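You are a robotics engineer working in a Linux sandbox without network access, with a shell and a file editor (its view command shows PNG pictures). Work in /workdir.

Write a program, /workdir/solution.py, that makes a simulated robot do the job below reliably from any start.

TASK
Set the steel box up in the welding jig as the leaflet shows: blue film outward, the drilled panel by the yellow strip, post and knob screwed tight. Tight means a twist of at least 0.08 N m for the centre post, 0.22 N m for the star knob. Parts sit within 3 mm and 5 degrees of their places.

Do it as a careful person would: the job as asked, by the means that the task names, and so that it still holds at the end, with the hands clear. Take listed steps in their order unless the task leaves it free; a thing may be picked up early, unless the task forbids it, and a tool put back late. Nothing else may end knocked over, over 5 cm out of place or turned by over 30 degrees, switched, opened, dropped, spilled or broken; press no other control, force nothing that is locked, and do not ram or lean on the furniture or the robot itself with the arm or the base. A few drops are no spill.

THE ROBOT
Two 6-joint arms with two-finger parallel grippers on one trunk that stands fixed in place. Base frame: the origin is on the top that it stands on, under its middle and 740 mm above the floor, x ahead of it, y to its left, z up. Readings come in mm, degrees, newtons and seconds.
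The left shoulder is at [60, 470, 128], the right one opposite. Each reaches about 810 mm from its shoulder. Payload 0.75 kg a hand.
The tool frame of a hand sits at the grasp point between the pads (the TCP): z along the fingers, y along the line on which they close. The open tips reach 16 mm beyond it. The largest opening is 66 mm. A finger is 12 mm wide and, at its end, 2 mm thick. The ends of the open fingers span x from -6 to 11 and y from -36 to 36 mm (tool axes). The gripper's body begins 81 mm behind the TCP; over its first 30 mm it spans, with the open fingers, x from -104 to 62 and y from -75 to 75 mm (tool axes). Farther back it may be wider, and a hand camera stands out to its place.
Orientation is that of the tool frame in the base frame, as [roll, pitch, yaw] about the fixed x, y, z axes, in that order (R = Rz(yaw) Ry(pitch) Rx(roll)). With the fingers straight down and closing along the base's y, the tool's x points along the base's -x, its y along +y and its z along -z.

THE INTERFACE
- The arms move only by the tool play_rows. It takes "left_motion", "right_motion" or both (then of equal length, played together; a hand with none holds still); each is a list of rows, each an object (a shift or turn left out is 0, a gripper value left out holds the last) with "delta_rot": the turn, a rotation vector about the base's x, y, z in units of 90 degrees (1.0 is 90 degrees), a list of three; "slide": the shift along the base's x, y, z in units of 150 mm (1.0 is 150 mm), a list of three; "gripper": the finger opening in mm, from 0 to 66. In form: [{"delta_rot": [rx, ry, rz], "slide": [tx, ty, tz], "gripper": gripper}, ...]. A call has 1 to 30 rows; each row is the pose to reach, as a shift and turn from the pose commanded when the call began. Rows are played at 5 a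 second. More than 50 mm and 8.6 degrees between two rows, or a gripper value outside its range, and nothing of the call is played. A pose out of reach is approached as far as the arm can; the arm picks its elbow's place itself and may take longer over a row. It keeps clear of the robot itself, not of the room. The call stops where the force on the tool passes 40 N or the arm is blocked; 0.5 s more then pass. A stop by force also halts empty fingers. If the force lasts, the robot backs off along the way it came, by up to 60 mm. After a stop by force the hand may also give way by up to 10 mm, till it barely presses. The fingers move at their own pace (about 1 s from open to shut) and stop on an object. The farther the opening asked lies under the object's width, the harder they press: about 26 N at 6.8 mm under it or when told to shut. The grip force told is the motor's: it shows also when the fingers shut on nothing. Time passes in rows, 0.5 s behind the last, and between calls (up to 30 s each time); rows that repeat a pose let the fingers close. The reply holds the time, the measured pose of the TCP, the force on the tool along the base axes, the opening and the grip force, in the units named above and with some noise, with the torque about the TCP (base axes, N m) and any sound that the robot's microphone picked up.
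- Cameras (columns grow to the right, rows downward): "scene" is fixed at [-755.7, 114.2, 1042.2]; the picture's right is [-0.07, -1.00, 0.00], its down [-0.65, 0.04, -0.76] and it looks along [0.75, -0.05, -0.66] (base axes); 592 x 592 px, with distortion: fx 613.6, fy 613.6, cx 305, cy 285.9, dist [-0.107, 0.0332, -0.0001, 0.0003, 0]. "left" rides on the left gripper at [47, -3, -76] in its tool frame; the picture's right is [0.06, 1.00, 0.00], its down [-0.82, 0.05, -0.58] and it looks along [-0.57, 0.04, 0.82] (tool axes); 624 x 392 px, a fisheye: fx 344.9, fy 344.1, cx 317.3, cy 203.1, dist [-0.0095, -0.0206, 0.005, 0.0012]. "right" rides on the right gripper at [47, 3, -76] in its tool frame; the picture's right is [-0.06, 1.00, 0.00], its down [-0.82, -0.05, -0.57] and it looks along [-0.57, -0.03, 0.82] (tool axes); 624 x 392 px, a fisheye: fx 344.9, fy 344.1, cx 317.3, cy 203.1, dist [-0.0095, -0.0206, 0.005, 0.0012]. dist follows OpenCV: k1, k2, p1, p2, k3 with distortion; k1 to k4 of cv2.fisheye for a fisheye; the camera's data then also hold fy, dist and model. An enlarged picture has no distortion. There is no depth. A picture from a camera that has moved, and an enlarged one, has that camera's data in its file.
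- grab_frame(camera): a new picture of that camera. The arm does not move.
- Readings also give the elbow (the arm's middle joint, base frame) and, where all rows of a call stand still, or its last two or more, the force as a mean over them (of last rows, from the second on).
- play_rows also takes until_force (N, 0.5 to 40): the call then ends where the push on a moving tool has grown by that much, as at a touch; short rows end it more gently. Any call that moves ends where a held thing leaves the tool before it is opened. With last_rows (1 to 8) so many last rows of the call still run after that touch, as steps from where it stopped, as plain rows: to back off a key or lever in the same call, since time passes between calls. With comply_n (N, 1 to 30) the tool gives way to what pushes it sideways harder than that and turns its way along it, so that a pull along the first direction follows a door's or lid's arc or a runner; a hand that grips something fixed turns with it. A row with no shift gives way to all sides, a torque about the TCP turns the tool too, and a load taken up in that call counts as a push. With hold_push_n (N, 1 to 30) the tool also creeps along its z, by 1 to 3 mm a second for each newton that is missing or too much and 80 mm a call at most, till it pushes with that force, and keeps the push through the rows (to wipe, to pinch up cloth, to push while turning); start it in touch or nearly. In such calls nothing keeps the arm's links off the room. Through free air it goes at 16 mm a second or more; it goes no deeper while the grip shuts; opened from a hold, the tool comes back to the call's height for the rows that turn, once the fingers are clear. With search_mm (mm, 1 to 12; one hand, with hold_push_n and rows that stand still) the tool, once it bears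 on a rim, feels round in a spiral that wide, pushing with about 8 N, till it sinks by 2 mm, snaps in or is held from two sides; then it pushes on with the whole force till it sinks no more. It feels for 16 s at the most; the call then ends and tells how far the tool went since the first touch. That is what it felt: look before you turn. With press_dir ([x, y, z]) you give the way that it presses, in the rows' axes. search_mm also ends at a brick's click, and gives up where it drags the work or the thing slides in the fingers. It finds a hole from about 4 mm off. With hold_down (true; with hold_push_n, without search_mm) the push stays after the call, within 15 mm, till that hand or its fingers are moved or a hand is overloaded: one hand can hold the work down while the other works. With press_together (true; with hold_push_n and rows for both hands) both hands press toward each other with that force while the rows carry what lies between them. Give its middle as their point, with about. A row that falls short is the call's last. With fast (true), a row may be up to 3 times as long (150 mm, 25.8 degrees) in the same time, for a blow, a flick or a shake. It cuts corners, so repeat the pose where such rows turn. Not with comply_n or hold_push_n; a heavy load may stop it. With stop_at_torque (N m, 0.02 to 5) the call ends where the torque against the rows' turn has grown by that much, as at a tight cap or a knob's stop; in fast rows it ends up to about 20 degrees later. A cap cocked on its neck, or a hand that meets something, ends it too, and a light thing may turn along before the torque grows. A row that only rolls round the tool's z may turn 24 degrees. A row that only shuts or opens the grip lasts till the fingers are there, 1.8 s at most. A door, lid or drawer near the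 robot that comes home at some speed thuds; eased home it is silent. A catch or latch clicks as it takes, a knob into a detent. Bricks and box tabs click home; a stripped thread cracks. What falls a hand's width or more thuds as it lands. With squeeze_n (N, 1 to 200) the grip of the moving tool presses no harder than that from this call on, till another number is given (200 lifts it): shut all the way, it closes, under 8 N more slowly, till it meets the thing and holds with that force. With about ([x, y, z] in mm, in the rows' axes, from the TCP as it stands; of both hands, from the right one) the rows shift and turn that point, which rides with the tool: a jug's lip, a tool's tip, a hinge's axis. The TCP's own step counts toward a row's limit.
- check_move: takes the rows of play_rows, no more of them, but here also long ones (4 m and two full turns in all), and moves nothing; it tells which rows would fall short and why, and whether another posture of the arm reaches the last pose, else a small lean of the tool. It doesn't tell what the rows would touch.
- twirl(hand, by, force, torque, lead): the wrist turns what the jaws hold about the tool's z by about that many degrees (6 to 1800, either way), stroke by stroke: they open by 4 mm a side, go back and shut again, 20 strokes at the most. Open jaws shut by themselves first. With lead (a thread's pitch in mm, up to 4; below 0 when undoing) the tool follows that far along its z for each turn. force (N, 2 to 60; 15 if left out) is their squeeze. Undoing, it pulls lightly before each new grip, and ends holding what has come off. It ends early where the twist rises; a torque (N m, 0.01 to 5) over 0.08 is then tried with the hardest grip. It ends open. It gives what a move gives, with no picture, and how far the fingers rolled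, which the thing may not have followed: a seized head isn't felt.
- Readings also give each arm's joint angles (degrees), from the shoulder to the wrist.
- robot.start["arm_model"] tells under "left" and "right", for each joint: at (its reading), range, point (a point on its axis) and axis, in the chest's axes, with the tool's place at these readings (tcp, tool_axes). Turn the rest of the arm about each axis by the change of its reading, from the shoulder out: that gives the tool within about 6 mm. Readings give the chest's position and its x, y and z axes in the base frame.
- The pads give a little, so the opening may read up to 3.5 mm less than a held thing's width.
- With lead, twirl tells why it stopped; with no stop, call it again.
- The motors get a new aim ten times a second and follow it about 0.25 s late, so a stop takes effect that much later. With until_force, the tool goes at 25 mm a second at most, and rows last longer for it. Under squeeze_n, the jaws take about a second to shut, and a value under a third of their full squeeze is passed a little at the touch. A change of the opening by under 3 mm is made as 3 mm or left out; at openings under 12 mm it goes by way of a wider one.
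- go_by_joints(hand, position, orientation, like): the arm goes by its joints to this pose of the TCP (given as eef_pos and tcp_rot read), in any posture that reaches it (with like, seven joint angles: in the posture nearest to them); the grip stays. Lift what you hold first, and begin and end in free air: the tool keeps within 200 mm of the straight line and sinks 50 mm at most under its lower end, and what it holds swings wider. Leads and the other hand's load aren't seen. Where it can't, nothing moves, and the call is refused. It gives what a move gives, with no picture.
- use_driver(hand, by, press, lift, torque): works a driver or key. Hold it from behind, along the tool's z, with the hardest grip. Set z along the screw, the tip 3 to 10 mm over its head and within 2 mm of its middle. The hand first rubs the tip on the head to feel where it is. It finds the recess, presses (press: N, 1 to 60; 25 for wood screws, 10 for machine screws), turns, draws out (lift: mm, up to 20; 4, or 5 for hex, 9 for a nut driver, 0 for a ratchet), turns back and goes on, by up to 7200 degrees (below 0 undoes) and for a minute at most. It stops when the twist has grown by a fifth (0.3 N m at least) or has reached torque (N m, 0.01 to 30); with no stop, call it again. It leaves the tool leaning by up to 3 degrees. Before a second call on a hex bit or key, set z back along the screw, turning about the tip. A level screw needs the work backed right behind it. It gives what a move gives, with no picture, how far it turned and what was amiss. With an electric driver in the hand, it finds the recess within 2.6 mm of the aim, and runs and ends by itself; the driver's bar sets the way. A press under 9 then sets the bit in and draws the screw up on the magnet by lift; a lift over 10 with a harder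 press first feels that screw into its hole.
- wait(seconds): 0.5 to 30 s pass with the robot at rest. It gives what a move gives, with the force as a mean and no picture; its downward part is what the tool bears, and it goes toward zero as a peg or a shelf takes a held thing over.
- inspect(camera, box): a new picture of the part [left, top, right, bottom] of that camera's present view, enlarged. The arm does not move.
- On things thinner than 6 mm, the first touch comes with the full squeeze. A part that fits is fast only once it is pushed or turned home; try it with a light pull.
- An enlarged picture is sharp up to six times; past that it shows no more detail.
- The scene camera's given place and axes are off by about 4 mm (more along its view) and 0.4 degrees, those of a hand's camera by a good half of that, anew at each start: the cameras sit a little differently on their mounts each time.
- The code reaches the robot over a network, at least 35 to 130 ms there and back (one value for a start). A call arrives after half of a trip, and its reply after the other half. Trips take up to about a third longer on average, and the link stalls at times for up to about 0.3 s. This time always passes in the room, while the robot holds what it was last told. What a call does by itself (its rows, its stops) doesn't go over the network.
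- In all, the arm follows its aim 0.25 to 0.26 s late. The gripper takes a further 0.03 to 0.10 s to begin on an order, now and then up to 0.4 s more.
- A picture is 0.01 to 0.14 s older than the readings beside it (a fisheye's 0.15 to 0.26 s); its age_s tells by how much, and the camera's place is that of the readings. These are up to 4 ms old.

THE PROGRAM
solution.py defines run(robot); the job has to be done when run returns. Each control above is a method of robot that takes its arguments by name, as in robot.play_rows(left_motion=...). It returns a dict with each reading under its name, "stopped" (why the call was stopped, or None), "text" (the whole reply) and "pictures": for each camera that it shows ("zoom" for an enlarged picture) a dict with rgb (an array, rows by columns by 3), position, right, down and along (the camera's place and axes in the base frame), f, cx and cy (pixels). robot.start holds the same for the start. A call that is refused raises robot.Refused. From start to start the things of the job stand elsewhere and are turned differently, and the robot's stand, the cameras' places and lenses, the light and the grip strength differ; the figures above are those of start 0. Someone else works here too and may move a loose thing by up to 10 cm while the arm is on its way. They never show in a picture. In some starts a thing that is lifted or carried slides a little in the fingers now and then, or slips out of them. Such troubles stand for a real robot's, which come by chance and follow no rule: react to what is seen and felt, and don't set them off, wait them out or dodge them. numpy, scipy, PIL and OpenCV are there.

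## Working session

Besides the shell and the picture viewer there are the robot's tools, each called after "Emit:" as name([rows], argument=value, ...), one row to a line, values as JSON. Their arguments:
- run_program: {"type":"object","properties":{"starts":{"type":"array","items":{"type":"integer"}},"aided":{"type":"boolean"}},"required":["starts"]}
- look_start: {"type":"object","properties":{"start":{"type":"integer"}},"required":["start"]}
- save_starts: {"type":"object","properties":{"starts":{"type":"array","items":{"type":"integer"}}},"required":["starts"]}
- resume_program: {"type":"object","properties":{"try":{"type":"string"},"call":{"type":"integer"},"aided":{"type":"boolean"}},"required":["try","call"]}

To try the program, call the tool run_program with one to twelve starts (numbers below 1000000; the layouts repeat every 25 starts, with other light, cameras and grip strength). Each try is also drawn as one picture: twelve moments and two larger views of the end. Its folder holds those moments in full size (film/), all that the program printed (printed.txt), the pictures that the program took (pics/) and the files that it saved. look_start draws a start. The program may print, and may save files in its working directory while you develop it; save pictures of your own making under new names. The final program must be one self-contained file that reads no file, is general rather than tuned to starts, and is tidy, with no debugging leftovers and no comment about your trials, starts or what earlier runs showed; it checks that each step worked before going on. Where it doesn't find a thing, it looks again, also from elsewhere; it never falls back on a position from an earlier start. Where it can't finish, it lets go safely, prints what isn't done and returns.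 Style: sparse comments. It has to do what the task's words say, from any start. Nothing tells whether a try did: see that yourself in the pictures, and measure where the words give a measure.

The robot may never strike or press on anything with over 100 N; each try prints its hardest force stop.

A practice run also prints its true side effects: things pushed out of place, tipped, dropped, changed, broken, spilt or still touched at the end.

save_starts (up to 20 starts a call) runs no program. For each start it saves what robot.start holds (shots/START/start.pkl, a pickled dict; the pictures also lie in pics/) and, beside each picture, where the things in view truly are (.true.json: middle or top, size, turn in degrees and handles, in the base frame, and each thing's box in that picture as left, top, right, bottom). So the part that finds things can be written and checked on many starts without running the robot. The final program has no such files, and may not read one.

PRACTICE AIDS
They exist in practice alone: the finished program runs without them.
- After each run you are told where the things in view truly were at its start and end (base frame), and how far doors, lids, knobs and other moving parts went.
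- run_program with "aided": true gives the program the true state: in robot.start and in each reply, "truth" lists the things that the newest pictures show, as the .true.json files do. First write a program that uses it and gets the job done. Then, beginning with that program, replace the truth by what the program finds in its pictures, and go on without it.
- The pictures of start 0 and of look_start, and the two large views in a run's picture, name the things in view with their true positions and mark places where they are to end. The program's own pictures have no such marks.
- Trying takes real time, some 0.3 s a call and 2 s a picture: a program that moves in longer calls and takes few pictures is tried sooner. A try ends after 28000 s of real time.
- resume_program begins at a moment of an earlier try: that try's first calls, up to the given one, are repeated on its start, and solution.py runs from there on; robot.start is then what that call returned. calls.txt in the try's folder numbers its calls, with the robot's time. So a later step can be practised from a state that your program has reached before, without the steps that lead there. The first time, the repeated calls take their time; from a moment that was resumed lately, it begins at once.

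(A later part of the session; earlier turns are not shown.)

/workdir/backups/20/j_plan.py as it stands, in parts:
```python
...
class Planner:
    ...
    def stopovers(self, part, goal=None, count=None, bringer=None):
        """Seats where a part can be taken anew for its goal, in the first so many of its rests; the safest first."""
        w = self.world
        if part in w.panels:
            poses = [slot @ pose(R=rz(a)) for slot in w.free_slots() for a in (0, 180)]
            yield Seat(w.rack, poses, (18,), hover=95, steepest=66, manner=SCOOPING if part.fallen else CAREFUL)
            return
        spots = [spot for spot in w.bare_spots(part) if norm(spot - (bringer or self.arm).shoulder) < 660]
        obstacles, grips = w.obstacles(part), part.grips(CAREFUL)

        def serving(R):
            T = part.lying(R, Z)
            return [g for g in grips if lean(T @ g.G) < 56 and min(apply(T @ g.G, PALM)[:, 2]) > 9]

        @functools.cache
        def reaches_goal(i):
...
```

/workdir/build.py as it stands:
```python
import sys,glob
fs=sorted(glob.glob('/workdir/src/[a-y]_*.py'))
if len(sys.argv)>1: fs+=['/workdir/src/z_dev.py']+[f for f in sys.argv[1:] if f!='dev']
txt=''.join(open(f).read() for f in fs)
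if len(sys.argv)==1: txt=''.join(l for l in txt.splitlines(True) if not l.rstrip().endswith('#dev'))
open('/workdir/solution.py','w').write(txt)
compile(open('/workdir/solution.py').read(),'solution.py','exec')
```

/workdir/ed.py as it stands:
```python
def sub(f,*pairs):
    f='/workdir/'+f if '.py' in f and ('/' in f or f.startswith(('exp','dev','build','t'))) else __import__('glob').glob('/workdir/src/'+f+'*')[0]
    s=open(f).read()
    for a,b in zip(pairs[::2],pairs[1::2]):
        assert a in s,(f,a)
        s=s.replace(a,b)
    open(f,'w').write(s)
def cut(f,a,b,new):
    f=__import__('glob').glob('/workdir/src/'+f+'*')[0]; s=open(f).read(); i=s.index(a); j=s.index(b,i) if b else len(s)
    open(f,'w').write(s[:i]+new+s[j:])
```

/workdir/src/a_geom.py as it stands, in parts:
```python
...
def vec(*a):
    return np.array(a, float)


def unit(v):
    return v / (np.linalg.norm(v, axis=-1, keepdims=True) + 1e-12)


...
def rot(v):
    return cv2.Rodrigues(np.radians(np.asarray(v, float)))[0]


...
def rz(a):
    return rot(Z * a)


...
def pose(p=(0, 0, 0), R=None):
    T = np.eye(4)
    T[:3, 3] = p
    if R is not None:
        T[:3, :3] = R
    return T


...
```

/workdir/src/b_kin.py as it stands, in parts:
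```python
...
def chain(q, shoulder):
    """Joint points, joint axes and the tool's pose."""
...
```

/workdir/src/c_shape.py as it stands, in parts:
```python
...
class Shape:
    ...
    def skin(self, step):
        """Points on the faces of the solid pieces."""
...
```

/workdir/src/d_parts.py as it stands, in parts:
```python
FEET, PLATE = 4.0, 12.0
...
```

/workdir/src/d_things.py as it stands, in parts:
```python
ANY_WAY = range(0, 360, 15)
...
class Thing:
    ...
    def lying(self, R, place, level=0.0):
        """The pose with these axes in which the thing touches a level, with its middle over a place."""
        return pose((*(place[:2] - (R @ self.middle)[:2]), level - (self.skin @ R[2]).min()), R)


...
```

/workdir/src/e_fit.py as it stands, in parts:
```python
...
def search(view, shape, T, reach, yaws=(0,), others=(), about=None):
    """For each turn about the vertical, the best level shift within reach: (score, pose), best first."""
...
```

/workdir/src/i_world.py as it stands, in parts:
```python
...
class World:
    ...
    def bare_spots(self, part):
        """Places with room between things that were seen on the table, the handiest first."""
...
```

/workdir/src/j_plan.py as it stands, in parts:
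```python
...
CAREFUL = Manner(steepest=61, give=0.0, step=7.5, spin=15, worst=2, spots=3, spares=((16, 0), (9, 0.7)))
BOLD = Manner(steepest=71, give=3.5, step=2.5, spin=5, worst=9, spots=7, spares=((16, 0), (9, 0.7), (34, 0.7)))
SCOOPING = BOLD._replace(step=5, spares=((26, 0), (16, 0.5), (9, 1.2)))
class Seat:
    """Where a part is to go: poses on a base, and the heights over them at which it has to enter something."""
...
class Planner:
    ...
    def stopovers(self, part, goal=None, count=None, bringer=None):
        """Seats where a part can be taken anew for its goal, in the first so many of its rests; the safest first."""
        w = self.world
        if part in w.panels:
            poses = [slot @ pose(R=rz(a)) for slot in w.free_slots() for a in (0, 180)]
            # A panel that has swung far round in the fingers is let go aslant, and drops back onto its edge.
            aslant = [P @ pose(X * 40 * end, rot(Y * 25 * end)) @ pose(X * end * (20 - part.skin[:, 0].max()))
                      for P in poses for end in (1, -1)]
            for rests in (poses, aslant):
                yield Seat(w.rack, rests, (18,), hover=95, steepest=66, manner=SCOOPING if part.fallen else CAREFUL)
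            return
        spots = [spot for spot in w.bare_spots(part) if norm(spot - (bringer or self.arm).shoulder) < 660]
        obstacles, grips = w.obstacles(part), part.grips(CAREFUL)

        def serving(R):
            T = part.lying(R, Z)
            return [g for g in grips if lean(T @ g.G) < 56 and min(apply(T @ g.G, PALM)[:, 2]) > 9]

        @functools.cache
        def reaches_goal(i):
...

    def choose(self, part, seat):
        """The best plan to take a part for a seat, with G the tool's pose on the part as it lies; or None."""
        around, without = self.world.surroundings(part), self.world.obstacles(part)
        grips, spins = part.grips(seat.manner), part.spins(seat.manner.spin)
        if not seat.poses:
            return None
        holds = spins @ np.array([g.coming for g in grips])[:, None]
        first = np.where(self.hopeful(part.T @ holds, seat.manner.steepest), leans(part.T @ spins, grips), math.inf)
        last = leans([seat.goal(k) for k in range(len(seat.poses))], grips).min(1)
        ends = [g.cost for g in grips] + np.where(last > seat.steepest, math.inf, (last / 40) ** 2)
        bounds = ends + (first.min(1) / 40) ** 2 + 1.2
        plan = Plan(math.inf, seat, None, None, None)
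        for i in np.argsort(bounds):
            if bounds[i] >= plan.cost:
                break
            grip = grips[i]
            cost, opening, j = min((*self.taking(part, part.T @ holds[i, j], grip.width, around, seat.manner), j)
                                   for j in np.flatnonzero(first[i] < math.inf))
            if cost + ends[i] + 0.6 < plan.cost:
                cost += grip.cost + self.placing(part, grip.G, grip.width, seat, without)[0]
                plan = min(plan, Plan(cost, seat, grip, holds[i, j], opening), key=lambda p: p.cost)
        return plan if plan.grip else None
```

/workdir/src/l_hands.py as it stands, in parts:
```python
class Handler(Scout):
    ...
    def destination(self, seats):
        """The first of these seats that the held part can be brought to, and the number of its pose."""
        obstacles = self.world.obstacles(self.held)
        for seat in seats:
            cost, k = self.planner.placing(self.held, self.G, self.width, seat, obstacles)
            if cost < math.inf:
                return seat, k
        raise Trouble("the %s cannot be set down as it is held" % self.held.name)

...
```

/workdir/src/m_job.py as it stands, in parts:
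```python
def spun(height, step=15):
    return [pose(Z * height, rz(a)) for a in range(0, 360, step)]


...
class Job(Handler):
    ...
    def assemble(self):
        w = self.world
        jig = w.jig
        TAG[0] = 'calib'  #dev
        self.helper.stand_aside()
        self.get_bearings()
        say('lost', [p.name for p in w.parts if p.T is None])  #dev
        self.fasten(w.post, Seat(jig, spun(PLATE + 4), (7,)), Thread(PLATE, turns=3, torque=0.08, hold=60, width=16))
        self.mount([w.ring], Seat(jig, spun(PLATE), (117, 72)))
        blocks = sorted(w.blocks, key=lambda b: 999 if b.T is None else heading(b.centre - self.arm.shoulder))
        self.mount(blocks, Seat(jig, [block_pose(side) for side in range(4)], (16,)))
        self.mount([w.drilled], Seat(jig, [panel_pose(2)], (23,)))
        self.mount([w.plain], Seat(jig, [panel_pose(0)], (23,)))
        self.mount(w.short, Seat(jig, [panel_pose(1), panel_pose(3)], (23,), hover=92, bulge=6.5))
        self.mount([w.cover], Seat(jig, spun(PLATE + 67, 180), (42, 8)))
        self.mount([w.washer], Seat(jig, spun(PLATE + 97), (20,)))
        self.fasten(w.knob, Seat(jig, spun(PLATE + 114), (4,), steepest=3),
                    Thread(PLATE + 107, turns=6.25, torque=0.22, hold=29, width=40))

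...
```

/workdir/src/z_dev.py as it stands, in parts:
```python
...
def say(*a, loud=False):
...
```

```bash
cd /workdir; cat > t106.py <<'E'
import re,glob,sys,collections,numpy as np
for d in sorted(glob.glob('runs/0[4-9]*_start*/say.txt')):
    if int(d[5:8])<52: continue
    L=open(d).read().splitlines()
    i=[k for k,l in enumerate(L) if ' plan washer' in l]
    j=[k for k,l in enumerate(L) if 'MOUNTED washer' in l]
    if not i or not j: continue
    seg=L[i[-1]:j[0]]
    n=sum('at gate' in l for l in seg)
    if n>=4:
        print('==',d,n, [l for l in L if 'TRUTH centre post' in l][-1:])
        for l in seg:
            if re.search('plan|HELD|anchor|in hand|at gate|creep|TROUBLE|TRUTH',l): print(l[:120])
E
python3 t106.py > /tmp/o.txt; grep -c == /tmp/o.txt; grep == /tmp/o.txt; awk '/==/{n++} n==2||n==3' /tmp/o.txt; grep -n "def make_disc" -A10 src/d_parts.py; grep -n "def make_post" -A12 src/d_parts.py
```

```text
6
== runs/053_start145/say.txt 4 ['   TRUTH centre post [315.0 251.0 74.0] y111 t0']
== runs/065_start162/say.txt 6 ['   TRUTH centre post [315.0 251.0 74.0] y-101 t0']
== runs/066_start173/say.txt 6 ['   TRUTH centre post [315.0 251.0 74.0] y90 t0']
== runs/067_start181/say.txt 6 ['   TRUTH centre post [244.0 180.0 74.0] y136 t0']
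== runs/067_start186/say.txt 6 ['   TRUTH centre post [315.0 251.0 74.0] y-103 t0']
== runs/073_start215/say.txt 4 ['   TRUTH centre post [315.0 251.0 74.0] y-91 t0']
== runs/065_start162/say.txt 6 ['   TRUTH centre post [315.0 251.0 74.0] y-101 t0']
840 v104 plan washer(421,398,5.0 t0 y-0) cost 2.3 width 30 opening 46 lean 0  [-11.0 25.9 101.7 -0.2 52.4 -38.6]
850 v105 creep 0.37 1.65 [-0.1 0.7 -0.5 -0.3 -0.9 -0.2]
851 v105 creep 1.65 0.65 [-1.9 0.3 -2.1 -0.4 -1.0 -0.0]
   HELD thrust washer [314.0 250.0 162.0] y144 t0
862 v106 anchor 0.90 314 [-0.5 0.4 -0.7 0.0 -0.1 0.2]
862 v106 in hand washer 0.72 91 [0.7 -0.3 -1.0 -0.7 -1.7 0.0]
   HELD thrust washer [315.0 251.0 140.0] y144 t2
865 v107 anchor 0.94 243 [-0.5 0.8 -0.5 0.0 -0.1 0.2]
865 v107 in hand washer 0.81 104 [-0.1 -0.2 0.0 -0.7 0.0 -0.0]
865 v107 at gate 20 0 0 [-0.1 -0.1 -0.7 -0.3 0.4 0.0]
868 v107 creep 3.32 7.53 [-0.7 1.7 -3.4 0.2 0.6 -0.1]
   HELD thrust washer [316.0 251.0 140.0] y143 t14
877 v108 anchor 0.91 246 [-0.5 0.4 -0.7 0.0 -0.0 0.3]
877 v108 in hand washer 0.84 107 [-3.1 -0.2 0.5 -1.0 15.3 -0.4]
882 v108 at gate 20 0 0 [0.1 -0.1 0.3 -0.2 -0.2 -0.1]
883 v108 creep 4.39 7.71 [-0.6 0.6 -4.9 0.6 0.7 -0.5]
   HELD thrust washer [316.0 251.0 140.0] y140 t2
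892 v109 anchor 0.94 243 [0.2 0.5 -0.8 -0.1 0.0 0.2]
892 v109 in hand washer 0.79 98 [-0.8 0.2 0.2 1.1 4.0 -0.4]
896 v109 at gate 20 0 0.90 [0.3 0.3 -0.4 0.2 -0.1 -0.1]
898 v109 creep 4.13 9.41 [0.3 1.1 -4.2 0.6 -0.0 -0.2]
   HELD thrust washer [314.0 249.0 141.0] y137 t8
904 v110 anchor 0.87 236 [-0.4 0.5 -0.9 -0.1 0.1 0.1]
904 v110 in hand washer 0.80 98 [-1.5 0.2 0.3 -0.2 8.2 -0.1]
912 v110 at gate 20 0 -0.90 [-0.2 -0.3 -0.9 -0.1 -0.4 -0.2]
913 v110 creep 4.89 11.77 [-0.9 0.8 -5.0 0.6 0.2 -0.3]
   HELD thrust washer [316.0 249.0 141.0] y137 t5
921 v111 anchor 0.88 270 [-1.3 0.6 -0.9 -0.2 0.2 0.4]
921 v111 in hand washer 0.81 101 [-1.2 0.0 -0.2 -0.1 6.4 -0.1]
927 v111 at gate 20 1.20 0 [-0.1 0.4 0.1 0.2 -0.3 -0.1]
928 v111 creep 6.62 10.55 [-1.3 0.4 -6.7 -0.2 -0.4 0.0]
   HELD thrust washer [316.0 251.0 140.0] y136 t2
934 v112 anchor 0.89 277 [-0.7 0.5 -0.5 0.1 0.0 0.1]
934 v112 in hand washer 0.77 95 [-0.3 -0.1 -0.2 -0.5 1.8 0.3]
937 v112 at gate 20 -1.20 0 [-0.2 0.3 -0.0 0.0 -0.0 -0.5]
938 v112 creep 0.10 1.04 [0.1 0.4 -0.8 -0.9 -0.9 0.3]
939 v112 creep -0.37 1.22 [-0.2 -0.4 0.3 -0.2 -0.3 -1.0]
941 v112 creep 1.54 3.51 [0.0 0.7 -2.3 -0.6 -0.6 0.0]
942 v112 creep 1.72 1.58 [0.0 0.6 -2.3 -0.6 -0.6 0.0]
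943 v112 creep 1.61 5.66 [-0.1 0.7 -2.3 -0.6 -0.6 0.0]
944 v112 creep 1.73 2.71 [-0.1 0.7 -2.3 -0.6 -0.6 0.0]
945 v112 creep 1.69 1.71 [-0.1 0.6 -2.3 -0.6 -0.6 0.0]
946 v112 creep 1.60 6.25 [-0.1 0.7 -2.3 -0.6 -0.7 0.1]
948 v112 creep 1.75 3.69 [-0.2 0.6 -2.3 -0.5 -0.5 0.6]
   TRUTH thrust washer [315.0 250.0 118.0] y135 t0
952 v113 anchor 0.92 287 [-0.8 0.6 -0.6 0.0 0.1 0.1]
== runs/066_start173/say.txt 6 ['   TRUTH centre post [315.0 251.0 74.0] y90 t0']
734 v107 plan washer(530,475,14.9 t57 y-129) cost 2.6 width 30 opening 46 lean 27  [10.9 33.3 93.6 -30.7 43.5 -104.9]
747 v108 creep 1.05 1.02 [-0.1 -1.4 -0.4 1.6 -0.2 -0.1]
748 v108 creep 1.64 1.19 [-0.7 -1.2 -1.0 0.3 0.0 0.4]
   HELD thrust washer [314.0 250.0 159.0] y-51 t5
762 v109 anchor 0.75 296 [-0.1 1.3 -0.7 0.0 -0.0 -0.1]
762 v109 in hand washer 0.65 81 [-0.1 0.0 -1.0 1.3 -3.7 -0.8]
   HELD thrust washer [315.0 249.0 139.0] y-51 t1
770 v110 anchor 0.81 240 [0.1 1.7 -1.0 0.1 0.1 0.1]
770 v110 in hand washer 0.78 97 [-0.0 0.2 0.2 0.6 0.1 -0.3]
777 v110 at gate 20 0 0 [-0.4 -0.2 -0.5 0.2 -0.9 0.3]
778 v110 creep 5.20 10.25 [-1.1 0.8 -5.3 0.8 -0.3 0.4]
   HELD thrust washer [315.0 250.0 139.0] y-48 t11
784 v111 anchor 0.84 245 [-0.1 1.6 -0.9 0.1 0.1 0.1]
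784 v111 in hand washer 0.80 98 [-2.4 0.1 0.9 -0.1 10.2 0.5]
788 v111 at gate 20 0 0 [0.1 0.1 -0.8 0.4 0.3 0.0]
789 v111 creep 4.27 8.88 [-0.6 1.0 -5.4 -0.0 0.0 0.5]
   HELD thrust washer [316.0 250.0 140.0] y-48 t4
793 v112 anchor 0.77 248 [-0.0 1.8 -0.8 0.1 0.2 0.1]
793 v112 in hand washer 0.72 89 [-0.2 0.2 -1.0 -0.1 2.1 0.2]
799 v112 at gate 20 0 0.90 [-0.1 0.3 -0.7 0.0 0.3 -0.0]
800 v112 creep 5.22 9.51 [-1.1 0.7 -6.1 -0.5 -0.3 0.2]
   HELD thrust washer [315.0 248.0 140.0] y-46 t5
806 v113 anchor 0.76 237 [0.0 1.7 -0.7 0.1 -0.1 -0.2]
806 v113 in hand washer 0.69 84 [-1.2 0.0 0.7 0.6 4.6 -0.3]
812 v113 at gate 20 0 -0.90 [-0.3 -0.4 0.6 -0.0 0.4 0.1]
813 v113 creep 4.32 8.55 [-0.4 -0.4 -4.8 -0.4 -0.1 0.1]
   HELD thrust washer [316.0 249.0 140.0] y-47 t2
822 v114 anchor 0.81 251 [-0.1 1.5 -0.9 0.0 -0.0 -0.1]
822 v114 in hand washer 0.73 89 [0.0 0.0 -0.0 -0.1 0.1 0.1]
822 v114 at gate 20 1.20 0 [-0.2 0.1 -0.7 -0.3 -0.2 0.1]
824 v114 creep 6.45 9.81 [-0.8 2.6 -6.6 0.7 0.1 0.0]
   HELD thrust washer [315.0 251.0 140.0] y-46 t2
829 v115 anchor 0.80 256 [0.8 2.4 -0.4 0.1 -0.0 -0.2]
829 v115 in hand washer 0.70 85 [-0.1 -0.0 -0.1 0.2 0.0 -0.2]
838 v115 at gate 20 -1.20 0 [-0.8 -1.2 0.3 -0.9 -0.1 0.2]
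840 v115 creep -1.66 1.77 [0.8 -0.8 1.4 -0.5 -0.8 -0.4]
841 v115 creep -1.81 2.13 [0.2 -1.0 1.7 -0.1 -1.0 -1.0]
842 v115 creep 1.15 11.22 [-0.3 -0.5 -2.0 -0.5 -0.9 -0.1]
   TRUTH thrust washer [315.0 251.0 118.0] y-44 t0
846 v116 anchor 0.86 254 [0.1 1.9 -1.0 0.0 0.1 0.2]
73:def make_disc(outer, mouth, height):
74-    s = Shape(1.2, True)
75-    s.rod(0, 0, outer, 0.65, height - 0.65, (False, False))
76-    for level, face in ((0, -Z), (height, Z)):
77-        s.circle(Z * level - 0.3 * face, outer - 0.3, face, 1)
78-        s.circle(Z * level, mouth, face)
79-    return s
80-
81-
82-def make_knob():
83-    s = Shape(1.2)
62:def make_post():
63-    s = Shape(2.0, True)
64-    s.rod(0, 0, 8, 0.5, 70.7, (True, False))
65-    s.rod(0, 0, 3.92, 72.5, 115.5, (False, False))
66-    s.step = 0.8
67-    s.circle((0, 0, 72.5), 6.4)
68-    s.circle((0, 0, 115.5), 3.92, Z, 1)
69-    s.circle((0, 0, 116.8), 2.93)
70-    return s
71-
72-
73-def make_disc(outer, mouth, height):
74-    s = Shape(1.2, True)
```

```bash
cd /workdir; python3 - <<'E'
from ed import *
sub('j_plan', """            # A panel that has swung far round in the fingers is let go aslant, and drops back onto its edge.
            aslant = [P @ pose(X * 40 * end, rot(Y * 25 * end)) @ pose(X * end * (20 - part.skin[:, 0].max()))
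                      for P in poses for end in (1, -1)]
            for rests in (poses, aslant):
                yield Seat(w.rack, rests, (18,), hover=95, steepest=66, manner=SCOOPING if part.fallen else CAREFUL)
            return
""", """            yield Seat(w.rack, poses, (18,), hover=95, steepest=66, manner=SCOOPING if part.fallen else CAREFUL)
            return
""")
sub('j_plan', """    def choose(self, part, seat):
""", """    def aslant(self, part, G):
        \"\"\"Seats where a part that has swung far round in the fingers is let go tilted, to settle by itself.\"\"\"
        if part in self.world.panels:
            seat, inward = next(self.stopovers(part)), X * (20 - part.skin[:, 0].max())
            seat.poses = [P @ pose(X * 40 * end, rot(Y * 25 * end)) @ pose(inward * end)
                          for P in seat.poses for end in (1, -1)]
            yield seat
            return
        axis, spots = unit(np.cross(Z, G[:3, 2])), self.world.bare_spots(part)[:3]
        for R in (rot(axis * 20), rot(axis * 40)):
            yield Seat(None, [part.lying(rz(a) @ R, spot) for spot in spots for a in ANY_WAY], manner=BOLD)

    def choose(self, part, seat):
""")
sub('l_hands', """        for seat in seats:
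            cost, k = self.planner.placing""", """        for seat in itertools.chain(seats, self.planner.aslant(self.held, self.G)):
            cost, k = self.planner.placing""")
sub('m_job', "spun(PLATE + 97), (20,))", "spun(PLATE + 97), (20,), steepest=42)")
E
python3 - <<'E'
from dev import *
z=unit(vec(1,0,-0.3)); ax=unit(np.cross(Z,z)); print(rot(ax*20)@z, z)
E
python3 mkresume.py 073_start211 103 'self.misses = 3
self.mount([self.held], Seat(jig, spun(PLATE + 97), (20,), steepest=42))'
```

```text
[ 0.8  0.  -0.6] [ 0.96  0.   -0.29]
call [['553', '811.3', 's', 'play_rows'], ['554', '811.3', 's', 'grab_frame']]
```

Emit:
resume_program(try="073_start211", call=554, aided=true)

```text
start 211: the program ran to its end; ended at 897 s after 47 calls; force stops 0; side effects: none; picture: runs/074_start211/film.png
truly, at the start (base frame, mm): slotted block middle [404.0, 124.0, 14.0], turned 86.0 degrees; drilled side panel middle [526.0, 539.0, 45.0], turned -38.0 degrees; slotted block middle [80.0, 206.0, 14.0], turned -29.0 degrees; short side panel middle [498.0, 503.0, 45.0], turned -38.0 degrees; slotted block middle [159.0, 70.0, 14.0], turned -97.0 degrees; long side panel middle [555.0, 575.0, 45.0], turned -38.0 degrees; slotted block middle [289.0, -1.0, 14.0], turned -117.0 degrees; short side panel middle [469.0, 467.0, 45.0], turned -38.0 degrees; purge ring middle [755.0, 519.0, 7.0], turned 163.0 degrees; top cover middle [201.0, -185.0, 15.0], turned 136.0 degrees; thrust washer middle [761.0, 294.0, 5.0], turned 109.0 degrees; centre post middle [678.0, 468.0, 70.0], turned -133.0 degrees; star knob middle [482.0, 302.0, 12.0], turned 90.0 degrees; leaflet middle [540.0, 9.0, 133.0], turned -137.0 degrees; panel rack middle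 [512.0, 521.0, 14.0], turned -128.0 degrees; peg board middle [627.0, 413.0, 12.0], turned -133.0 degrees
truly, at the end (base frame, mm): slotted block middle [359.0, 207.0, 30.0], turned 46.0 degrees; drilled side panel middle [279.0, 287.0, 56.0], turned -135.0 degrees; slotted block middle [377.0, 313.0, 30.0], turned 135.0 degrees; short side panel middle [369.0, 305.0, 56.0], turned 135.0 degrees; slotted block middle [271.0, 295.0, 30.0], turned -135.0 degrees; top cover middle [315.0, 250.0, 98.0], turned -135.0 degrees; thrust washer middle [314.0, 251.0, 118.0], turned 47.0 degrees; centre post middle [315.0, 251.0, 74.0], turned -116.0 degrees; star knob middle [482.0, 302.0, 12.0], turned 90.0 degrees; leaflet middle [540.0, 9.0, 133.0], turned -137.0 degrees; panel rack middle [512.0, 521.0, 14.0], turned -128.0 degrees; peg board middle [627.0, 413.0, 12.0], turned -133.0 degrees
893 v6 DONE
real 70 s, sim 897 s, cpu 33 s, peak 166 MB
```

```bash
cd /workdir; cut -c1-170 runs/074_start211/say.txt | head -70
```

```text
   HELD thrust washer [313.0 248.0 158.0] y17 t19
812 v0 go 2
   HELD thrust washer [335.0 515.0 31.0] y16 t19
838 v1 in hand washer 0.88 123 [0.2 0.8 0.1 -0.0 0.3 0.1]
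840 v1 creep 0.57 1.53 [0.2 0.4 -0.5 0.5 -0.5 0.0]
842 v1 creep 2.07 7.70 [0.7 0.2 -2.0 0.8 -0.5 -0.0]
843 v1 creep 1.89 3.03 [0.7 0.1 -1.7 0.8 -0.5 -0.0]
848 v1 plan washer(355,522,7.9 t19 y-90) cost 1.6 width 30 opening 46 lean 4  [6.1 14.3 118.5 4.1 52.5 90.9]
848 v1 go 3
   TRUTH thrust washer [334.0 514.0 5.0] y17 t0
854 v2 review washer(355,522,7.9 t19 y-90) 0.72 98 [4.8 -0.0 -1.7 0.0 -19.3 0.6]
854 v2 plan washer(355,520,5.0 t0 y-89) cost 2.3 width 30 opening 46 lean 0  [8.8 14.6 118.3 -1.8 52.8 97.0]
854 v2 go 1
859 v3 review washer(355,520,5.0 t0 y-89) 0.79 114 [0.0 -0.0 0.0 0.0 -0.1 -0.0]
866 v3 creep 0.31 1.61 [-1.0 -0.7 -0.8 -0.1 -0.7 0.1]
867 v3 creep 0.28 0.97 [0.1 -0.6 -0.4 0.1 -2.0 -0.3]
868 v3 at grip [0.5 0.0 0.5 -0.1 -0.1 -0.1]
870 v3 gripped 28.40 [1.3 -0.4 0.4 -0.2 -0.2 0.0]
871 v3 lifted [-0.4 -0.9 -0.7 -0.2 0.2 0.0] 28.40
871 v3 go 2
   HELD thrust washer [315.0 250.0 160.0] y46 t0
875 v4 anchor 0.92 326 [-1.2 -0.4 -1.6 -0.0 0.1 0.3]
875 v4 in hand washer 0.85 109 [0.0 0.7 -0.2 -0.2 3.8 -0.0]
   HELD thrust washer [315.0 250.0 139.0] y47 t3
881 v5 anchor 0.91 214 [-1.7 -0.8 -1.6 -0.0 0.3 0.4]
881 v5 in hand washer 0.76 96 [-0.0 0.0 0.1 0.2 0.1 -0.0]
886 v5 at gate 20 0 0 [0.1 -0.0 0.2 -0.2 -0.5 0.2]
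887 v5 creep -0.28 0.61 [0.3 -0.4 -0.2 0.2 -0.0 -0.0]
888 v5 creep 1.05 1.49 [-0.4 0.4 -1.8 -0.2 -0.7 -0.4]
889 v5 creep 2.85 7.24 [0.0 -0.1 -2.4 0.3 -0.0 -0.5]
889 v5 landed 1.40 [-0.1 0.0 1.4 -0.2 -0.3 0.5]
   TRUTH thrust washer [314.0 251.0 118.0] y47 t0
893 v6 anchor 0.92 303 [-1.1 -0.3 -1.8 -0.1 0.1 0.2]
893 v6 check washer 1 0.89 121 [-0.1 -0.2 0.7 0.0 -0.1 0.0] loose 0.94 128 [-0.7 -0.1 2.3 0.6 -0.1 -0.0]
893 v6 MOUNTED washer
893 v6 DONE
```

```bash
cd /workdir; cp -r src backups/22; python3 build.py dev
```

```text
(no output)
```

Emit:
run_program(starts=[218,219,220,221,222,223,224,225,226,227], aided=true)

```text
start 218: the program ran to its end; ended at 1171 s after 796 calls; force stops 0; side effects: none; picture: runs/075_start218/film.png
truly, at the start (base frame, mm): slotted block middle [271.0, 27.0, 14.0], turned -57.0 degrees; drilled side panel middle [491.0, 461.0, 45.0], turned -57.0 degrees; slotted block middle [111.0, 313.0, 14.0], turned -59.0 degrees; short side panel middle [453.0, 436.0, 45.0], turned -57.0 degrees; slotted block middle [192.0, 84.0, 14.0], turned 73.0 degrees; long side panel middle [530.0, 486.0, 45.0], turned -57.0 degrees; slotted block middle [137.0, 156.0, 14.0], turned -151.0 degrees; short side panel middle [414.0, 411.0, 45.0], turned -57.0 degrees; purge ring middle [671.0, 315.0, 19.0], turned 51.0 degrees; top cover middle [198.0, -181.0, 15.0], turned -105.0 degrees; thrust washer middle [637.0, 517.0, 5.0], turned -125.0 degrees; centre post middle [724.0, 435.0, 70.0], turned -108.0 degrees; star knob middle [549.0, 299.0, 12.0], turned -19.0 degrees; panel rack middle [472.0, 449.0, 14.0], turned -147.0 degrees
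truly, at the end (base frame, mm): slotted block middle [270.0, 295.0, 30.0], turned -135.0 degrees; drilled side panel middle [279.0, 288.0, 56.0], turned -135.0 degrees; slotted block middle [253.0, 189.0, 30.0], turned -44.0 degrees; short side panel middle [261.0, 197.0, 56.0], turned -44.0 degrees; slotted block middle [359.0, 207.0, 30.0], turned 46.0 degrees; slotted block middle [377.0, 313.0, 30.0], turned 136.0 degrees; short side panel middle [369.0, 305.0, 56.0], turned 135.0 degrees; top cover middle [314.0, 252.0, 98.0], turned -135.0 degrees; thrust washer middle [314.0, 251.0, 118.0], turned 97.0 degrees; centre post middle [315.0, 251.0, 75.0], turned 117.0 degrees; star knob middle [315.0, 251.0, 135.0], turned 170.0 degrees; panel rack middle [472.0, 448.0, 14.0], turned -147.0 degrees; leaflet middle [535.0, 9.0, 133.0], turned -131.0 degrees
The centre post is tight, at 0.18 N m.
Another try is needed: the arm was stopped on its way.
The slotted block has slipped out of the fingers.
Another try is needed: the arm was stopped.
The slotted block has slipped out of the fingers.
The star knob is tight, at 0.64 N m.
1167 v108 DONE
real 963 s, sim 1171 s, cpu 100 s, peak 330 MB

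start 219: the program ran to its end; ended at 1251 s after 873 calls; force stops 0; side effects: none; picture: runs/075_start219/film.png
truly, at the start (base frame, mm): slotted block middle [31.0, 265.0, 14.0], turned -152.0 degrees; drilled side panel middle [499.0, 518.0, 45.0], turned -29.0 degrees; slotted block middle [273.0, 1.0, 14.0], turned -95.0 degrees; short side panel middle [477.0, 478.0, 45.0], turned -29.0 degrees; slotted block middle [383.0, 93.0, 14.0], turned 16.0 degrees; long side panel middle [522.0, 558.0, 45.0], turned -29.0 degrees; slotted block middle [76.0, 187.0, 14.0], turned 132.0 degrees; short side panel middle [454.0, 438.0, 45.0], turned -29.0 degrees; purge ring middle [506.0, 303.0, 7.0], turned -171.0 degrees; top cover middle [161.0, -81.0, 15.0], turned -37.0 degrees; thrust washer middle [706.0, 336.0, 5.0], turned 157.0 degrees; centre post middle [660.0, 475.0, 70.0], turned -127.0 degrees; star knob middle [658.0, 262.0, 12.0], turned -128.0 degrees; panel rack middle [488.0, 498.0, 14.0], turned -119.0 degrees; peg board middle [614.0, 415.0, 12.0], turned -127.0 degrees
truly, at the end (base frame, mm): slotted block middle [377.0, 313.0, 30.0], turned 136.0 degrees; drilled side panel middle [279.0, 288.0, 56.0], turned -135.0 degrees; slotted block middle [271.0, 296.0, 30.0], turned -135.0 degrees; short side panel middle [369.0, 305.0, 56.0], turned 135.0 degrees; slotted block middle [359.0, 207.0, 30.0], turned 46.0 degrees; slotted block middle [253.0, 189.0, 30.0], turned -44.0 degrees; short side panel middle [261.0, 198.0, 56.0], turned -44.0 degrees; top cover middle [316.0, 252.0, 98.0], turned 45.0 degrees; thrust washer middle [315.0, 252.0, 118.0], turned 140.0 degrees; centre post middle [315.0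, 251.0, 75.0], turned 98.0 degrees; star knob middle [315.0, 251.0, 135.0], turned 59.0 degrees; leaflet middle [530.0, 26.0, 133.0], turned -135.0 degrees; panel rack middle [488.0, 498.0, 14.0], turned -119.0 degrees; peg board middle [614.0, 415.0, 12.0], turned -127.0 degrees
The centre post is tight, at 0.23 N m.
Another try is needed: the arm was stopped on its way.
The purge ring has slipped out of the fingers.
Another try is needed: the arm was stopped on its way.
The slotted block has slipped out of the fingers.
374 v37 TROUBLE not in place slotted block
Another try is needed: the fingers met something on their way to the slotted block.
419 v44 TROUBLE not in place slotted block
Another try is needed: the slotted block does not go home.
The star knob is tight, at 0.37 N m.
1248 v130 DONE
real 1010 s, sim 1251 s, cpu 121 s, peak 331 MB

start 220: the program ran to its end; ended at 1122 s after 788 calls; force stops 0; side effects: none; picture: runs/075_start220/film.png
truly, at the start (base frame, mm): slotted block middle [160.0, 353.0, 14.0], turned 174.0 degrees; drilled side panel middle [458.0, 530.0, 45.0], turned -32.0 degrees; slotted block middle [54.0, 107.0, 14.0], turned 119.0 degrees; short side panel middle [434.0, 491.0, 45.0], turned -32.0 degrees; slotted block middle [108.0, 187.0, 14.0], turned -20.0 degrees; long side panel middle [483.0, 569.0, 45.0], turned -32.0 degrees; slotted block middle [174.0, 10.0, 14.0], turned -138.0 degrees; short side panel middle [410.0, 452.0, 45.0], turned -32.0 degrees; purge ring middle [436.0, 159.0, 7.0], turned -3.0 degrees; top cover middle [243.0, -92.0, 15.0], turned 134.0 degrees; thrust washer middle [675.0, 437.0, 17.0], turned 13.0 degrees; centre post middle [669.0, 486.0, 70.0], turned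 -115.0 degrees; star knob middle [655.0, 270.0, 12.0], turned 85.0 degrees; leaflet middle [544.0, 22.0, 133.0], turned -135.0 degrees; panel rack middle [446.0, 511.0, 14.0], turned -122.0 degrees; peg board middle [637.0, 418.0, 12.0], turned -115.0 degrees
truly, at the end (base frame, mm): slotted block middle [359.0, 207.0, 30.0], turned 46.0 degrees; drilled side panel middle [279.0, 287.0, 56.0], turned -135.0 degrees; slotted block middle [253.0, 189.0, 30.0], turned -45.0 degrees; long side panel middle [351.0, 215.0, 56.0], turned 45.0 degrees; slotted block middle [271.0, 295.0, 30.0], turned -135.0 degrees; short side panel middle [261.0, 198.0, 56.0], turned -45.0 degrees; top cover middle [316.0, 250.0, 98.0], turned -135.0 degrees; thrust washer middle [315.0, 251.0, 118.0], turned -15.0 degrees; centre post middle [315.0, 251.0, 75.0], turned 111.0 degrees; star knob middle [315.0, 251.0, 135.0], turned 178.0 degrees; leaflet middle [544.0, 22.0, 133.0], turned -135.0 degrees; panel rack middle [446.0, 510.0, 14.0], turned -122.0 degrees; peg board middle [636.0, 418.0, 12.0], turned -115.0 degrees
The centre post is tight, at 0.23 N m.
The star knob is tight, at 0.38 N m.
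1118 v109 DONE
real 850 s, sim 1122 s, cpu 87 s, peak 333 MB

start 221: the program ran to its end; ended at 1381 s after 944 calls; force stops 0; side effects: none; picture: runs/075_start221/film.png
truly, at the start (base frame, mm): slotted block middle [508.0, 228.0, 14.0], turned 4.0 degrees; drilled side panel middle [535.0, 498.0, 45.0], turned -42.0 degrees; slotted block middle [57.0, 231.0, 14.0], turned -115.0 degrees; short side panel middle [504.0, 464.0, 45.0], turned -42.0 degrees; slotted block middle [93.0, 135.0, 14.0], turned -132.0 degrees; long side panel middle [566.0, 532.0, 45.0], turned -42.0 degrees; slotted block middle [330.0, 49.0, 14.0], turned 167.0 degrees; short side panel middle [473.0, 430.0, 45.0], turned -42.0 degrees; purge ring middle [688.0, 353.0, 19.0], turned 105.0 degrees; top cover middle [183.0, -69.0, 15.0], turned 112.0 degrees; thrust washer middle [748.0, 549.0, 5.0], turned 77.0 degrees; centre post middle [736.0, 407.0, 70.0], turned -110.0 degrees; star knob middle [697.0, 207.0, 18.0], turned 12.0 degrees; panel rack middle [520.0, 481.0, 14.0], turned -132.0 degrees; leaflet middle [550.0, 28.0, 133.0], turned -135.0 degrees; peg board middle [710.0, 337.0, 12.0], turned -110.0 degrees
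truly, at the end (base frame, mm): slotted block middle [359.0, 207.0, 30.0], turned 46.0 degrees; drilled side panel middle [278.0, 288.0, 56.0], turned -136.0 degrees; slotted block middle [270.0, 296.0, 30.0], turned -135.0 degrees; short side panel middle [261.0, 198.0, 56.0], turned -45.0 degrees; slotted block middle [377.0, 313.0, 30.0], turned 135.0 degrees; slotted block middle [253.0, 190.0, 30.0], turned -45.0 degrees; short side panel middle [369.0, 305.0, 56.0], turned 135.0 degrees; purge ring middle [314.0, 251.0, 23.0], turned -45.0 degrees; top cover middle [313.0, 252.0, 98.0], turned -135.0 degrees; thrust washer middle [315.0, 252.0, 118.0], turned 4.0 degrees; centre post middle [315.0, 251.0, 75.0], turned 116.0 degrees; star knob middle [315.0, 251.0, 135.0], turned -57.0 degrees; leaflet middle [550.0, 28.0, 133.0], turned -135.0 degrees; panel rack middle [519.0, 481.0, 14.0], turned -133.0 degrees
The centre post is tight, at 0.28 N m.
Another try is needed: the arm was stopped on its way.
The slotted block has slipped out of the fingers.
544 v64 TROUBLE not in place drilled panel
Another try is needed: the short panel does not go home.
Another try is needed: the short panel does not come free.
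The short panel has slipped out of the fingers.
The star knob is tight, at 0.38 N m.
1378 v134 DONE
real 1085 s, sim 1381 s, cpu 146 s, peak 333 MB

start 222: the program ran to its end; ended at 1305 s after 877 calls; force stops 0; side effects: none; picture: runs/075_start222/film.png
truly, at the start (base frame, mm): slotted block middle [329.0, -18.0, 14.0], turned 132.0 degrees; drilled side panel middle [458.0, 575.0, 45.0], turned -32.0 degrees; slotted block middle [116.0, 154.0, 14.0], turned -162.0 degrees; short side panel middle [433.0, 536.0, 45.0], turned -32.0 degrees; slotted block middle [463.0, 158.0, 14.0], turned -47.0 degrees; long side panel middle [482.0, 614.0, 45.0], turned -32.0 degrees; slotted block middle [121.0, 29.0, 14.0], turned -157.0 degrees; short side panel middle [409.0, 497.0, 45.0], turned -32.0 degrees; purge ring middle [776.0, 381.0, 7.0], turned -50.0 degrees; top cover middle [197.0, -112.0, 15.0], turned 50.0 degrees; thrust washer middle [753.0, 586.0, 5.0], turned -3.0 degrees; centre post middle [625.0, 477.0, 70.0], turned -113.0 degrees; star knob middle [651.0, 322.0, 12.0], turned -177.0 degrees; panel rack middle [446.0, 556.0, 14.0], turned -122.0 degrees; leaflet middle [600.0, 72.0, 133.0], turned -133.0 degrees; peg board middle [596.0, 408.0, 12.0], turned -113.0 degrees
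truly, at the end (base frame, mm): slotted block middle [288.0, 224.0, 30.0], turned -45.0 degrees; drilled side panel middle [314.0, 323.0, 56.0], turned -136.0 degrees; slotted block middle [306.0, 331.0, 30.0], turned -135.0 degrees; short side panel middle [296.0, 233.0, 56.0], turned -45.0 degrees; slotted block middle [394.0, 242.0, 30.0], turned 44.0 degrees; short side panel middle [404.0, 340.0, 56.0], turned 135.0 degrees; purge ring middle [350.0, 286.0, 23.0], turned -125.0 degrees; top cover middle [351.0, 287.0, 98.0], turned -135.0 degrees; thrust washer middle [351.0, 287.0, 118.0], turned -65.0 degrees; centre post middle [350.0, 286.0, 75.0], turned 111.0 degrees; star knob middle [350.0, 286.0, 135.0], turned 22.0 degrees; leaflet middle [600.0, 72.0, 133.0], turned -133.0 degrees; peg board middle [596.0, 408.0, 12.0], turned -113.0 degrees; panel rack middle [445.0, 555.0, 14.0], turned -122.0 degrees
The centre post is tight, at 0.23 N m.
Another try is needed: there is no way to the place of the washer.
The star knob is tight, at 0.34 N m.
1301 v114 DONE
real 1037 s, sim 1304 s, cpu 134 s, peak 340 MB

start 223: the program ran to its end; ended at 1159 s after 759 calls; force stops 0; side effects: none; picture: runs/075_start223/film.png
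truly, at the start (base frame, mm): slotted block middle [112.0, 258.0, 14.0], turned -35.0 degrees; drilled side panel middle [454.0, 570.0, 45.0], turned -41.0 degrees; slotted block middle [225.0, 380.0, 14.0], turned -104.0 degrees; short side panel middle [424.0, 536.0, 45.0], turned -41.0 degrees; slotted block middle [227.0, 69.0, 14.0], turned 99.0 degrees; long side panel middle [484.0, 605.0, 45.0], turned -41.0 degrees; slotted block middle [411.0, 126.0, 14.0], turned 42.0 degrees; short side panel middle [394.0, 501.0, 45.0], turned -41.0 degrees; purge ring middle [745.0, 332.0, 7.0], turned -158.0 degrees; top cover middle [83.0, -123.0, 15.0], turned -124.0 degrees; thrust washer middle [529.0, 485.0, 14.0], turned 160.0 degrees; centre post middle [613.0, 518.0, 70.0], turned -135.0 degrees; star knob middle [471.0, 378.0, 18.0], turned -31.0 degrees; panel rack middle [439.0, 553.0, 14.0], turned -131.0 degrees
truly, at the end (base frame, mm): slotted block middle [253.0, 189.0, 30.0], turned -45.0 degrees; drilled side panel middle [279.0, 287.0, 56.0], turned -135.0 degrees; slotted block middle [270.0, 295.0, 30.0], turned -135.0 degrees; short side panel middle [260.0, 197.0, 56.0], turned -45.0 degrees; long side panel middle [351.0, 214.0, 56.0], turned 45.0 degrees; slotted block middle [359.0, 207.0, 30.0], turned 45.0 degrees; short side panel middle [369.0, 304.0, 56.0], turned 135.0 degrees; top cover middle [315.0, 250.0, 98.0], turned -135.0 degrees; thrust washer middle [315.0, 250.0, 118.0], turned -16.0 degrees; centre post middle [315.0, 251.0, 75.0], turned 89.0 degrees; star knob middle [315.0, 251.0, 135.0], turned -64.0 degrees; leaflet middle [573.0, 36.0, 133.0], turned -137.0 degrees; panel rack middle [439.0, 553.0, 14.0],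 turned -131.0 degrees; peg board middle [561.0, 465.0, 12.0], turned -135.0 degrees
The centre post is tight, at 0.22 N m.
Another try is needed: the star knob was missed.
The star knob is tight, at 0.36 N m.
1155 v109 DONE
real 1011 s, sim 1158 s, cpu 127 s, peak 333 MB

start 224: the program ran to its end; ended at 1286 s after 841 calls; force stops 0; side effects: none; picture: runs/075_start224/film.png
truly, at the start (base frame, mm): slotted block middle [106.0, 293.0, 14.0], turned -144.0 degrees; drilled side panel middle [366.0, 445.0, 45.0], turned -32.0 degrees; slotted block middle [120.0, -22.0, 14.0], turned 103.0 degrees; short side panel middle [342.0, 406.0, 45.0], turned -32.0 degrees; slotted block middle [54.0, 69.0, 14.0], turned -46.0 degrees; long side panel middle [391.0, 484.0, 45.0], turned -32.0 degrees; slotted block middle [189.0, 16.0, 14.0], turned 137.0 degrees; short side panel middle [317.0, 367.0, 45.0], turned -32.0 degrees; purge ring middle [731.0, 378.0, 7.0], turned 64.0 degrees; top cover middle [82.0, -238.0, 15.0], turned 94.0 degrees; thrust washer middle [551.0, 352.0, 17.0], turned -126.0 degrees; centre post middle [608.0, 348.0, 70.0], turned -156.0 degrees; star knob middle [443.0, 214.0, 12.0], turned 141.0 degrees; panel rack middle [354.0, 426.0, 14.0], turned -122.0 degrees; peg board middle [540.0, 317.0, 12.0], turned -156.0 degrees
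truly, at the end (base frame, mm): slotted block middle [200.0, 225.0, 30.0], turned -135.0 degrees; drilled side panel middle [208.0, 216.0, 56.0], turned -135.0 degrees; slotted block middle [288.0, 136.0, 30.0], turned 45.0 degrees; short side panel middle [298.0, 233.0, 56.0], turned 135.0 degrees; slotted block middle [306.0, 242.0, 30.0], turned 135.0 degrees; long side panel middle [280.0, 144.0, 56.0], turned 45.0 degrees; slotted block middle [182.0, 118.0, 30.0], turned -45.0 degrees; short side panel middle [190.0, 127.0, 56.0], turned -45.0 degrees; top cover middle [245.0, 180.0, 98.0], turned 45.0 degrees; thrust washer middle [245.0, 181.0, 118.0], turned 78.0 degrees; centre post middle [244.0, 180.0, 75.0], turned 84.0 degrees; star knob middle [244.0, 180.0, 135.0], turned -88.0 degrees; leaflet middle [497.0, -5.0, 133.0], turned -140.0 degrees; panel rack middle [354.0, 426.0, 14.0], turned -122.0 degrees; peg board middle [540.0, 317.0, 12.0], turned -156.0 degrees
The centre post is tight, at 0.16 N m.
Another try is needed: the slotted block does not come free.
The slotted block has slipped out of the fingers.
Another try is needed: the cover cannot be taken where it lies.
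The star knob is tight, at 0.37 N m.
1282 v125 DONE
real 1117 s, sim 1286 s, cpu 198 s, peak 334 MB

start 225: the program ran to its end; ended at 1367 s after 909 calls; force stops 0; side effects: none; picture: runs/075_start225/film.png
truly, at the start (base frame, mm): slotted block middle [422.0, 146.0, 14.0], turned -1.0 degrees; drilled side panel middle [454.0, 492.0, 45.0], turned -62.0 degrees; slotted block middle [344.0, 56.0, 14.0], turned -148.0 degrees; short side panel middle [413.0, 470.0, 45.0], turned -62.0 degrees; slotted block middle [92.0, 115.0, 14.0], turned 55.0 degrees; long side panel middle [495.0, 513.0, 45.0], turned -62.0 degrees; slotted block middle [214.0, 63.0, 14.0], turned -154.0 degrees; short side panel middle [373.0, 449.0, 45.0], turned -62.0 degrees; purge ring middle [659.0, 492.0, 7.0], turned 42.0 degrees; top cover middle [153.0, -81.0, 15.0], turned -31.0 degrees; thrust washer middle [778.0, 344.0, 5.0], turned 162.0 degrees; centre post middle [584.0, 421.0, 70.0], turned -106.0 degrees; star knob middle [528.0, 199.0, 12.0], turned 160.0 degrees; panel rack middle [434.0, 481.0, 14.0], turned -152.0 degrees; peg board middle [563.0, 349.0, 12.0], turned -106.0 degrees; leaflet middle [601.0, 101.0, 133.0], turned -137.0 degrees
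truly, at the end (base frame, mm): slotted block middle [271.0, 295.0, 30.0], turned -135.0 degrees; drilled side panel middle [279.0, 287.0, 56.0], turned -135.0 degrees; slotted block middle [359.0, 207.0, 30.0], turned 44.0 degrees; short side panel middle [260.0, 197.0, 56.0], turned -45.0 degrees; slotted block middle [253.0, 189.0, 30.0], turned -45.0 degrees; slotted block middle [377.0, 312.0, 30.0], turned 135.0 degrees; short side panel middle [368.0, 304.0, 56.0], turned 135.0 degrees; purge ring middle [314.0, 251.0, 23.0], turned -78.0 degrees; top cover middle [315.0, 250.0, 98.0], turned 45.0 degrees; thrust washer middle [315.0, 250.0, 118.0], turned 89.0 degrees; centre post middle [315.0, 251.0, 75.0], turned -106.0 degrees; star knob middle [315.0, 251.0, 135.0], turned 51.0 degrees; panel rack middle [433.0, 481.0, 14.0], turned -152.0 degrees; leaflet middle [601.0, 101.0, 133.0], turned -137.0 degrees; peg board middle [562.0, 349.0, 12.0], turned -106.0 degrees
The centre post is tight, at 0.18 N m.
Another try is needed: the slotted block does not come free.
The slotted block has slipped out of the fingers.
The star knob is tight, at 0.60 N m.
1364 v117 DONE
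real 1116 s, sim 1367 s, cpu 165 s, peak 331 MB

start 226: the program ran to its end; ended at 1282 s after 867 calls; force stops 0; side effects: none; picture: runs/075_start226/film.png
truly, at the start (base frame, mm): slotted block middle [187.0, 156.0, 14.0], turned 118.0 degrees; drilled side panel middle [518.0, 503.0, 45.0], turned -38.0 degrees; slotted block middle [357.0, 157.0, 14.0], turned 110.0 degrees; short side panel middle [490.0, 466.0, 45.0], turned -38.0 degrees; slotted block middle [457.0, 232.0, 14.0], turned 146.0 degrees; long side panel middle [547.0, 539.0, 45.0], turned -38.0 degrees; slotted block middle [86.0, 54.0, 14.0], turned -88.0 degrees; short side panel middle [462.0, 430.0, 45.0], turned -38.0 degrees; purge ring middle [668.0, 338.0, 7.0], turned 56.0 degrees; top cover middle [254.0, -26.0, 15.0], turned 135.0 degrees; thrust washer middle [707.0, 671.0, 5.0], turned 132.0 degrees; centre post middle [696.0, 479.0, 70.0], turned -139.0 degrees; star knob middle [538.0, 365.0, 15.0], turned 174.0 degrees; panel rack middle [504.0, 484.0, 14.0], turned -128.0 degrees; leaflet middle [544.0, 93.0, 133.0], turned -135.0 degrees
truly, at the end (base frame, mm): slotted block middle [253.0, 260.0, 30.0], turned -45.0 degrees; drilled side panel middle [279.0, 358.0, 56.0], turned -136.0 degrees; slotted block middle [359.0, 278.0, 30.0], turned 45.0 degrees; short side panel middle [261.0, 269.0, 56.0], turned -45.0 degrees; slotted block middle [271.0, 366.0, 30.0], turned -135.0 degrees; slotted block middle [377.0, 384.0, 30.0], turned 135.0 degrees; short side panel middle [369.0, 376.0, 56.0], turned 135.0 degrees; top cover middle [316.0, 323.0, 98.0], turned -136.0 degrees; thrust washer middle [315.0, 323.0, 118.0],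 turned 40.0 degrees; centre post middle [315.0, 322.0, 75.0], turned 114.0 degrees; star knob middle [315.0, 322.0, 135.0], turned -177.0 degrees; panel rack middle [504.0, 484.0, 14.0], turned -128.0 degrees; leaflet middle [544.0, 93.0, 133.0], turned -135.0 degrees; peg board middle [639.0, 429.0, 12.0], turned -139.0 degrees
Another try is needed: the centre post does not go home.
194 v32 TROUBLE not in place centre post
The centre post is tight, at 0.23 N m.
The star knob is tight, at 0.36 N m.
1278 v125 DONE
real 993 s, sim 1282 s, cpu 113 s, peak 331 MB

start 227: the program ran to its end; ended at 1154 s after 807 calls; force stops 0; side effects: none; picture: runs/075_start227/film.png
truly, at the start (base frame, mm): slotted block middle [143.0, 144.0, 14.0], turned 154.0 degrees; drilled side panel middle [471.0, 532.0, 45.0], turned -51.0 degrees; slotted block middle [143.0, 330.0, 14.0], turned -62.0 degrees; short side panel middle [435.0, 503.0, 45.0], turned -51.0 degrees; slotted block middle [350.0, 53.0, 14.0], turned 105.0 degrees; long side panel middle [507.0, 561.0, 45.0], turned -51.0 degrees; slotted block middle [256.0, 4.0, 14.0], turned -145.0 degrees; short side panel middle [399.0, 474.0, 45.0], turned -51.0 degrees; purge ring middle [597.0, 296.0, 19.0], turned 17.0 degrees; top cover middle [151.0, -164.0, 15.0], turned 131.0 degrees; thrust washer middle [706.0, 468.0, 5.0], turned 83.0 degrees; centre post middle [636.0, 364.0, 70.0], turned -133.0 degrees; star knob middle [517.0, 197.0, 12.0], turned 18.0 degrees; leaflet middle [511.0, -26.0, 133.0], turned -137.0 degrees; panel rack middle [453.0, 518.0, 14.0], turned -141.0 degrees; peg board middle [585.0, 309.0, 12.0], turned -133.0 degrees
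truly, at the end (base frame, mm): slotted block middle [376.0, 313.0, 30.0], turned 136.0 degrees; drilled side panel middle [279.0, 288.0, 56.0], turned -135.0 degrees; slotted block middle [253.0, 189.0, 30.0], turned -45.0 degrees; short side panel middle [261.0, 198.0, 56.0], turned -45.0 degrees; slotted block middle [359.0, 207.0, 30.0], turned 46.0 degrees; slotted block middle [271.0, 295.0, 30.0], turned -135.0 degrees; short side panel middle [369.0, 305.0, 56.0], turned 136.0 degrees; top cover middle [315.0, 252.0, 98.0], turned -135.0 degrees; thrust washer middle [315.0, 252.0, 118.0], turned -1.0 degrees; centre post middle [315.0, 251.0, 75.0], turned 93.0 degrees; star knob middle [315.0, 251.0, 135.0], turned -178.0 degrees; peg board middle [585.0, 310.0, 12.0], turned -133.0 degrees; leaflet middle [511.0, -26.0, 133.0], turned -137.0 degrees; panel rack middle [452.0, 517.0, 14.0], turned -141.0 degrees
The centre post is tight, at 0.23 N m.
The star knob is tight, at 0.38 N m.
1150 v111 DONE
real 949 s, sim 1154 s, cpu 101 s, peak 332 MB
```

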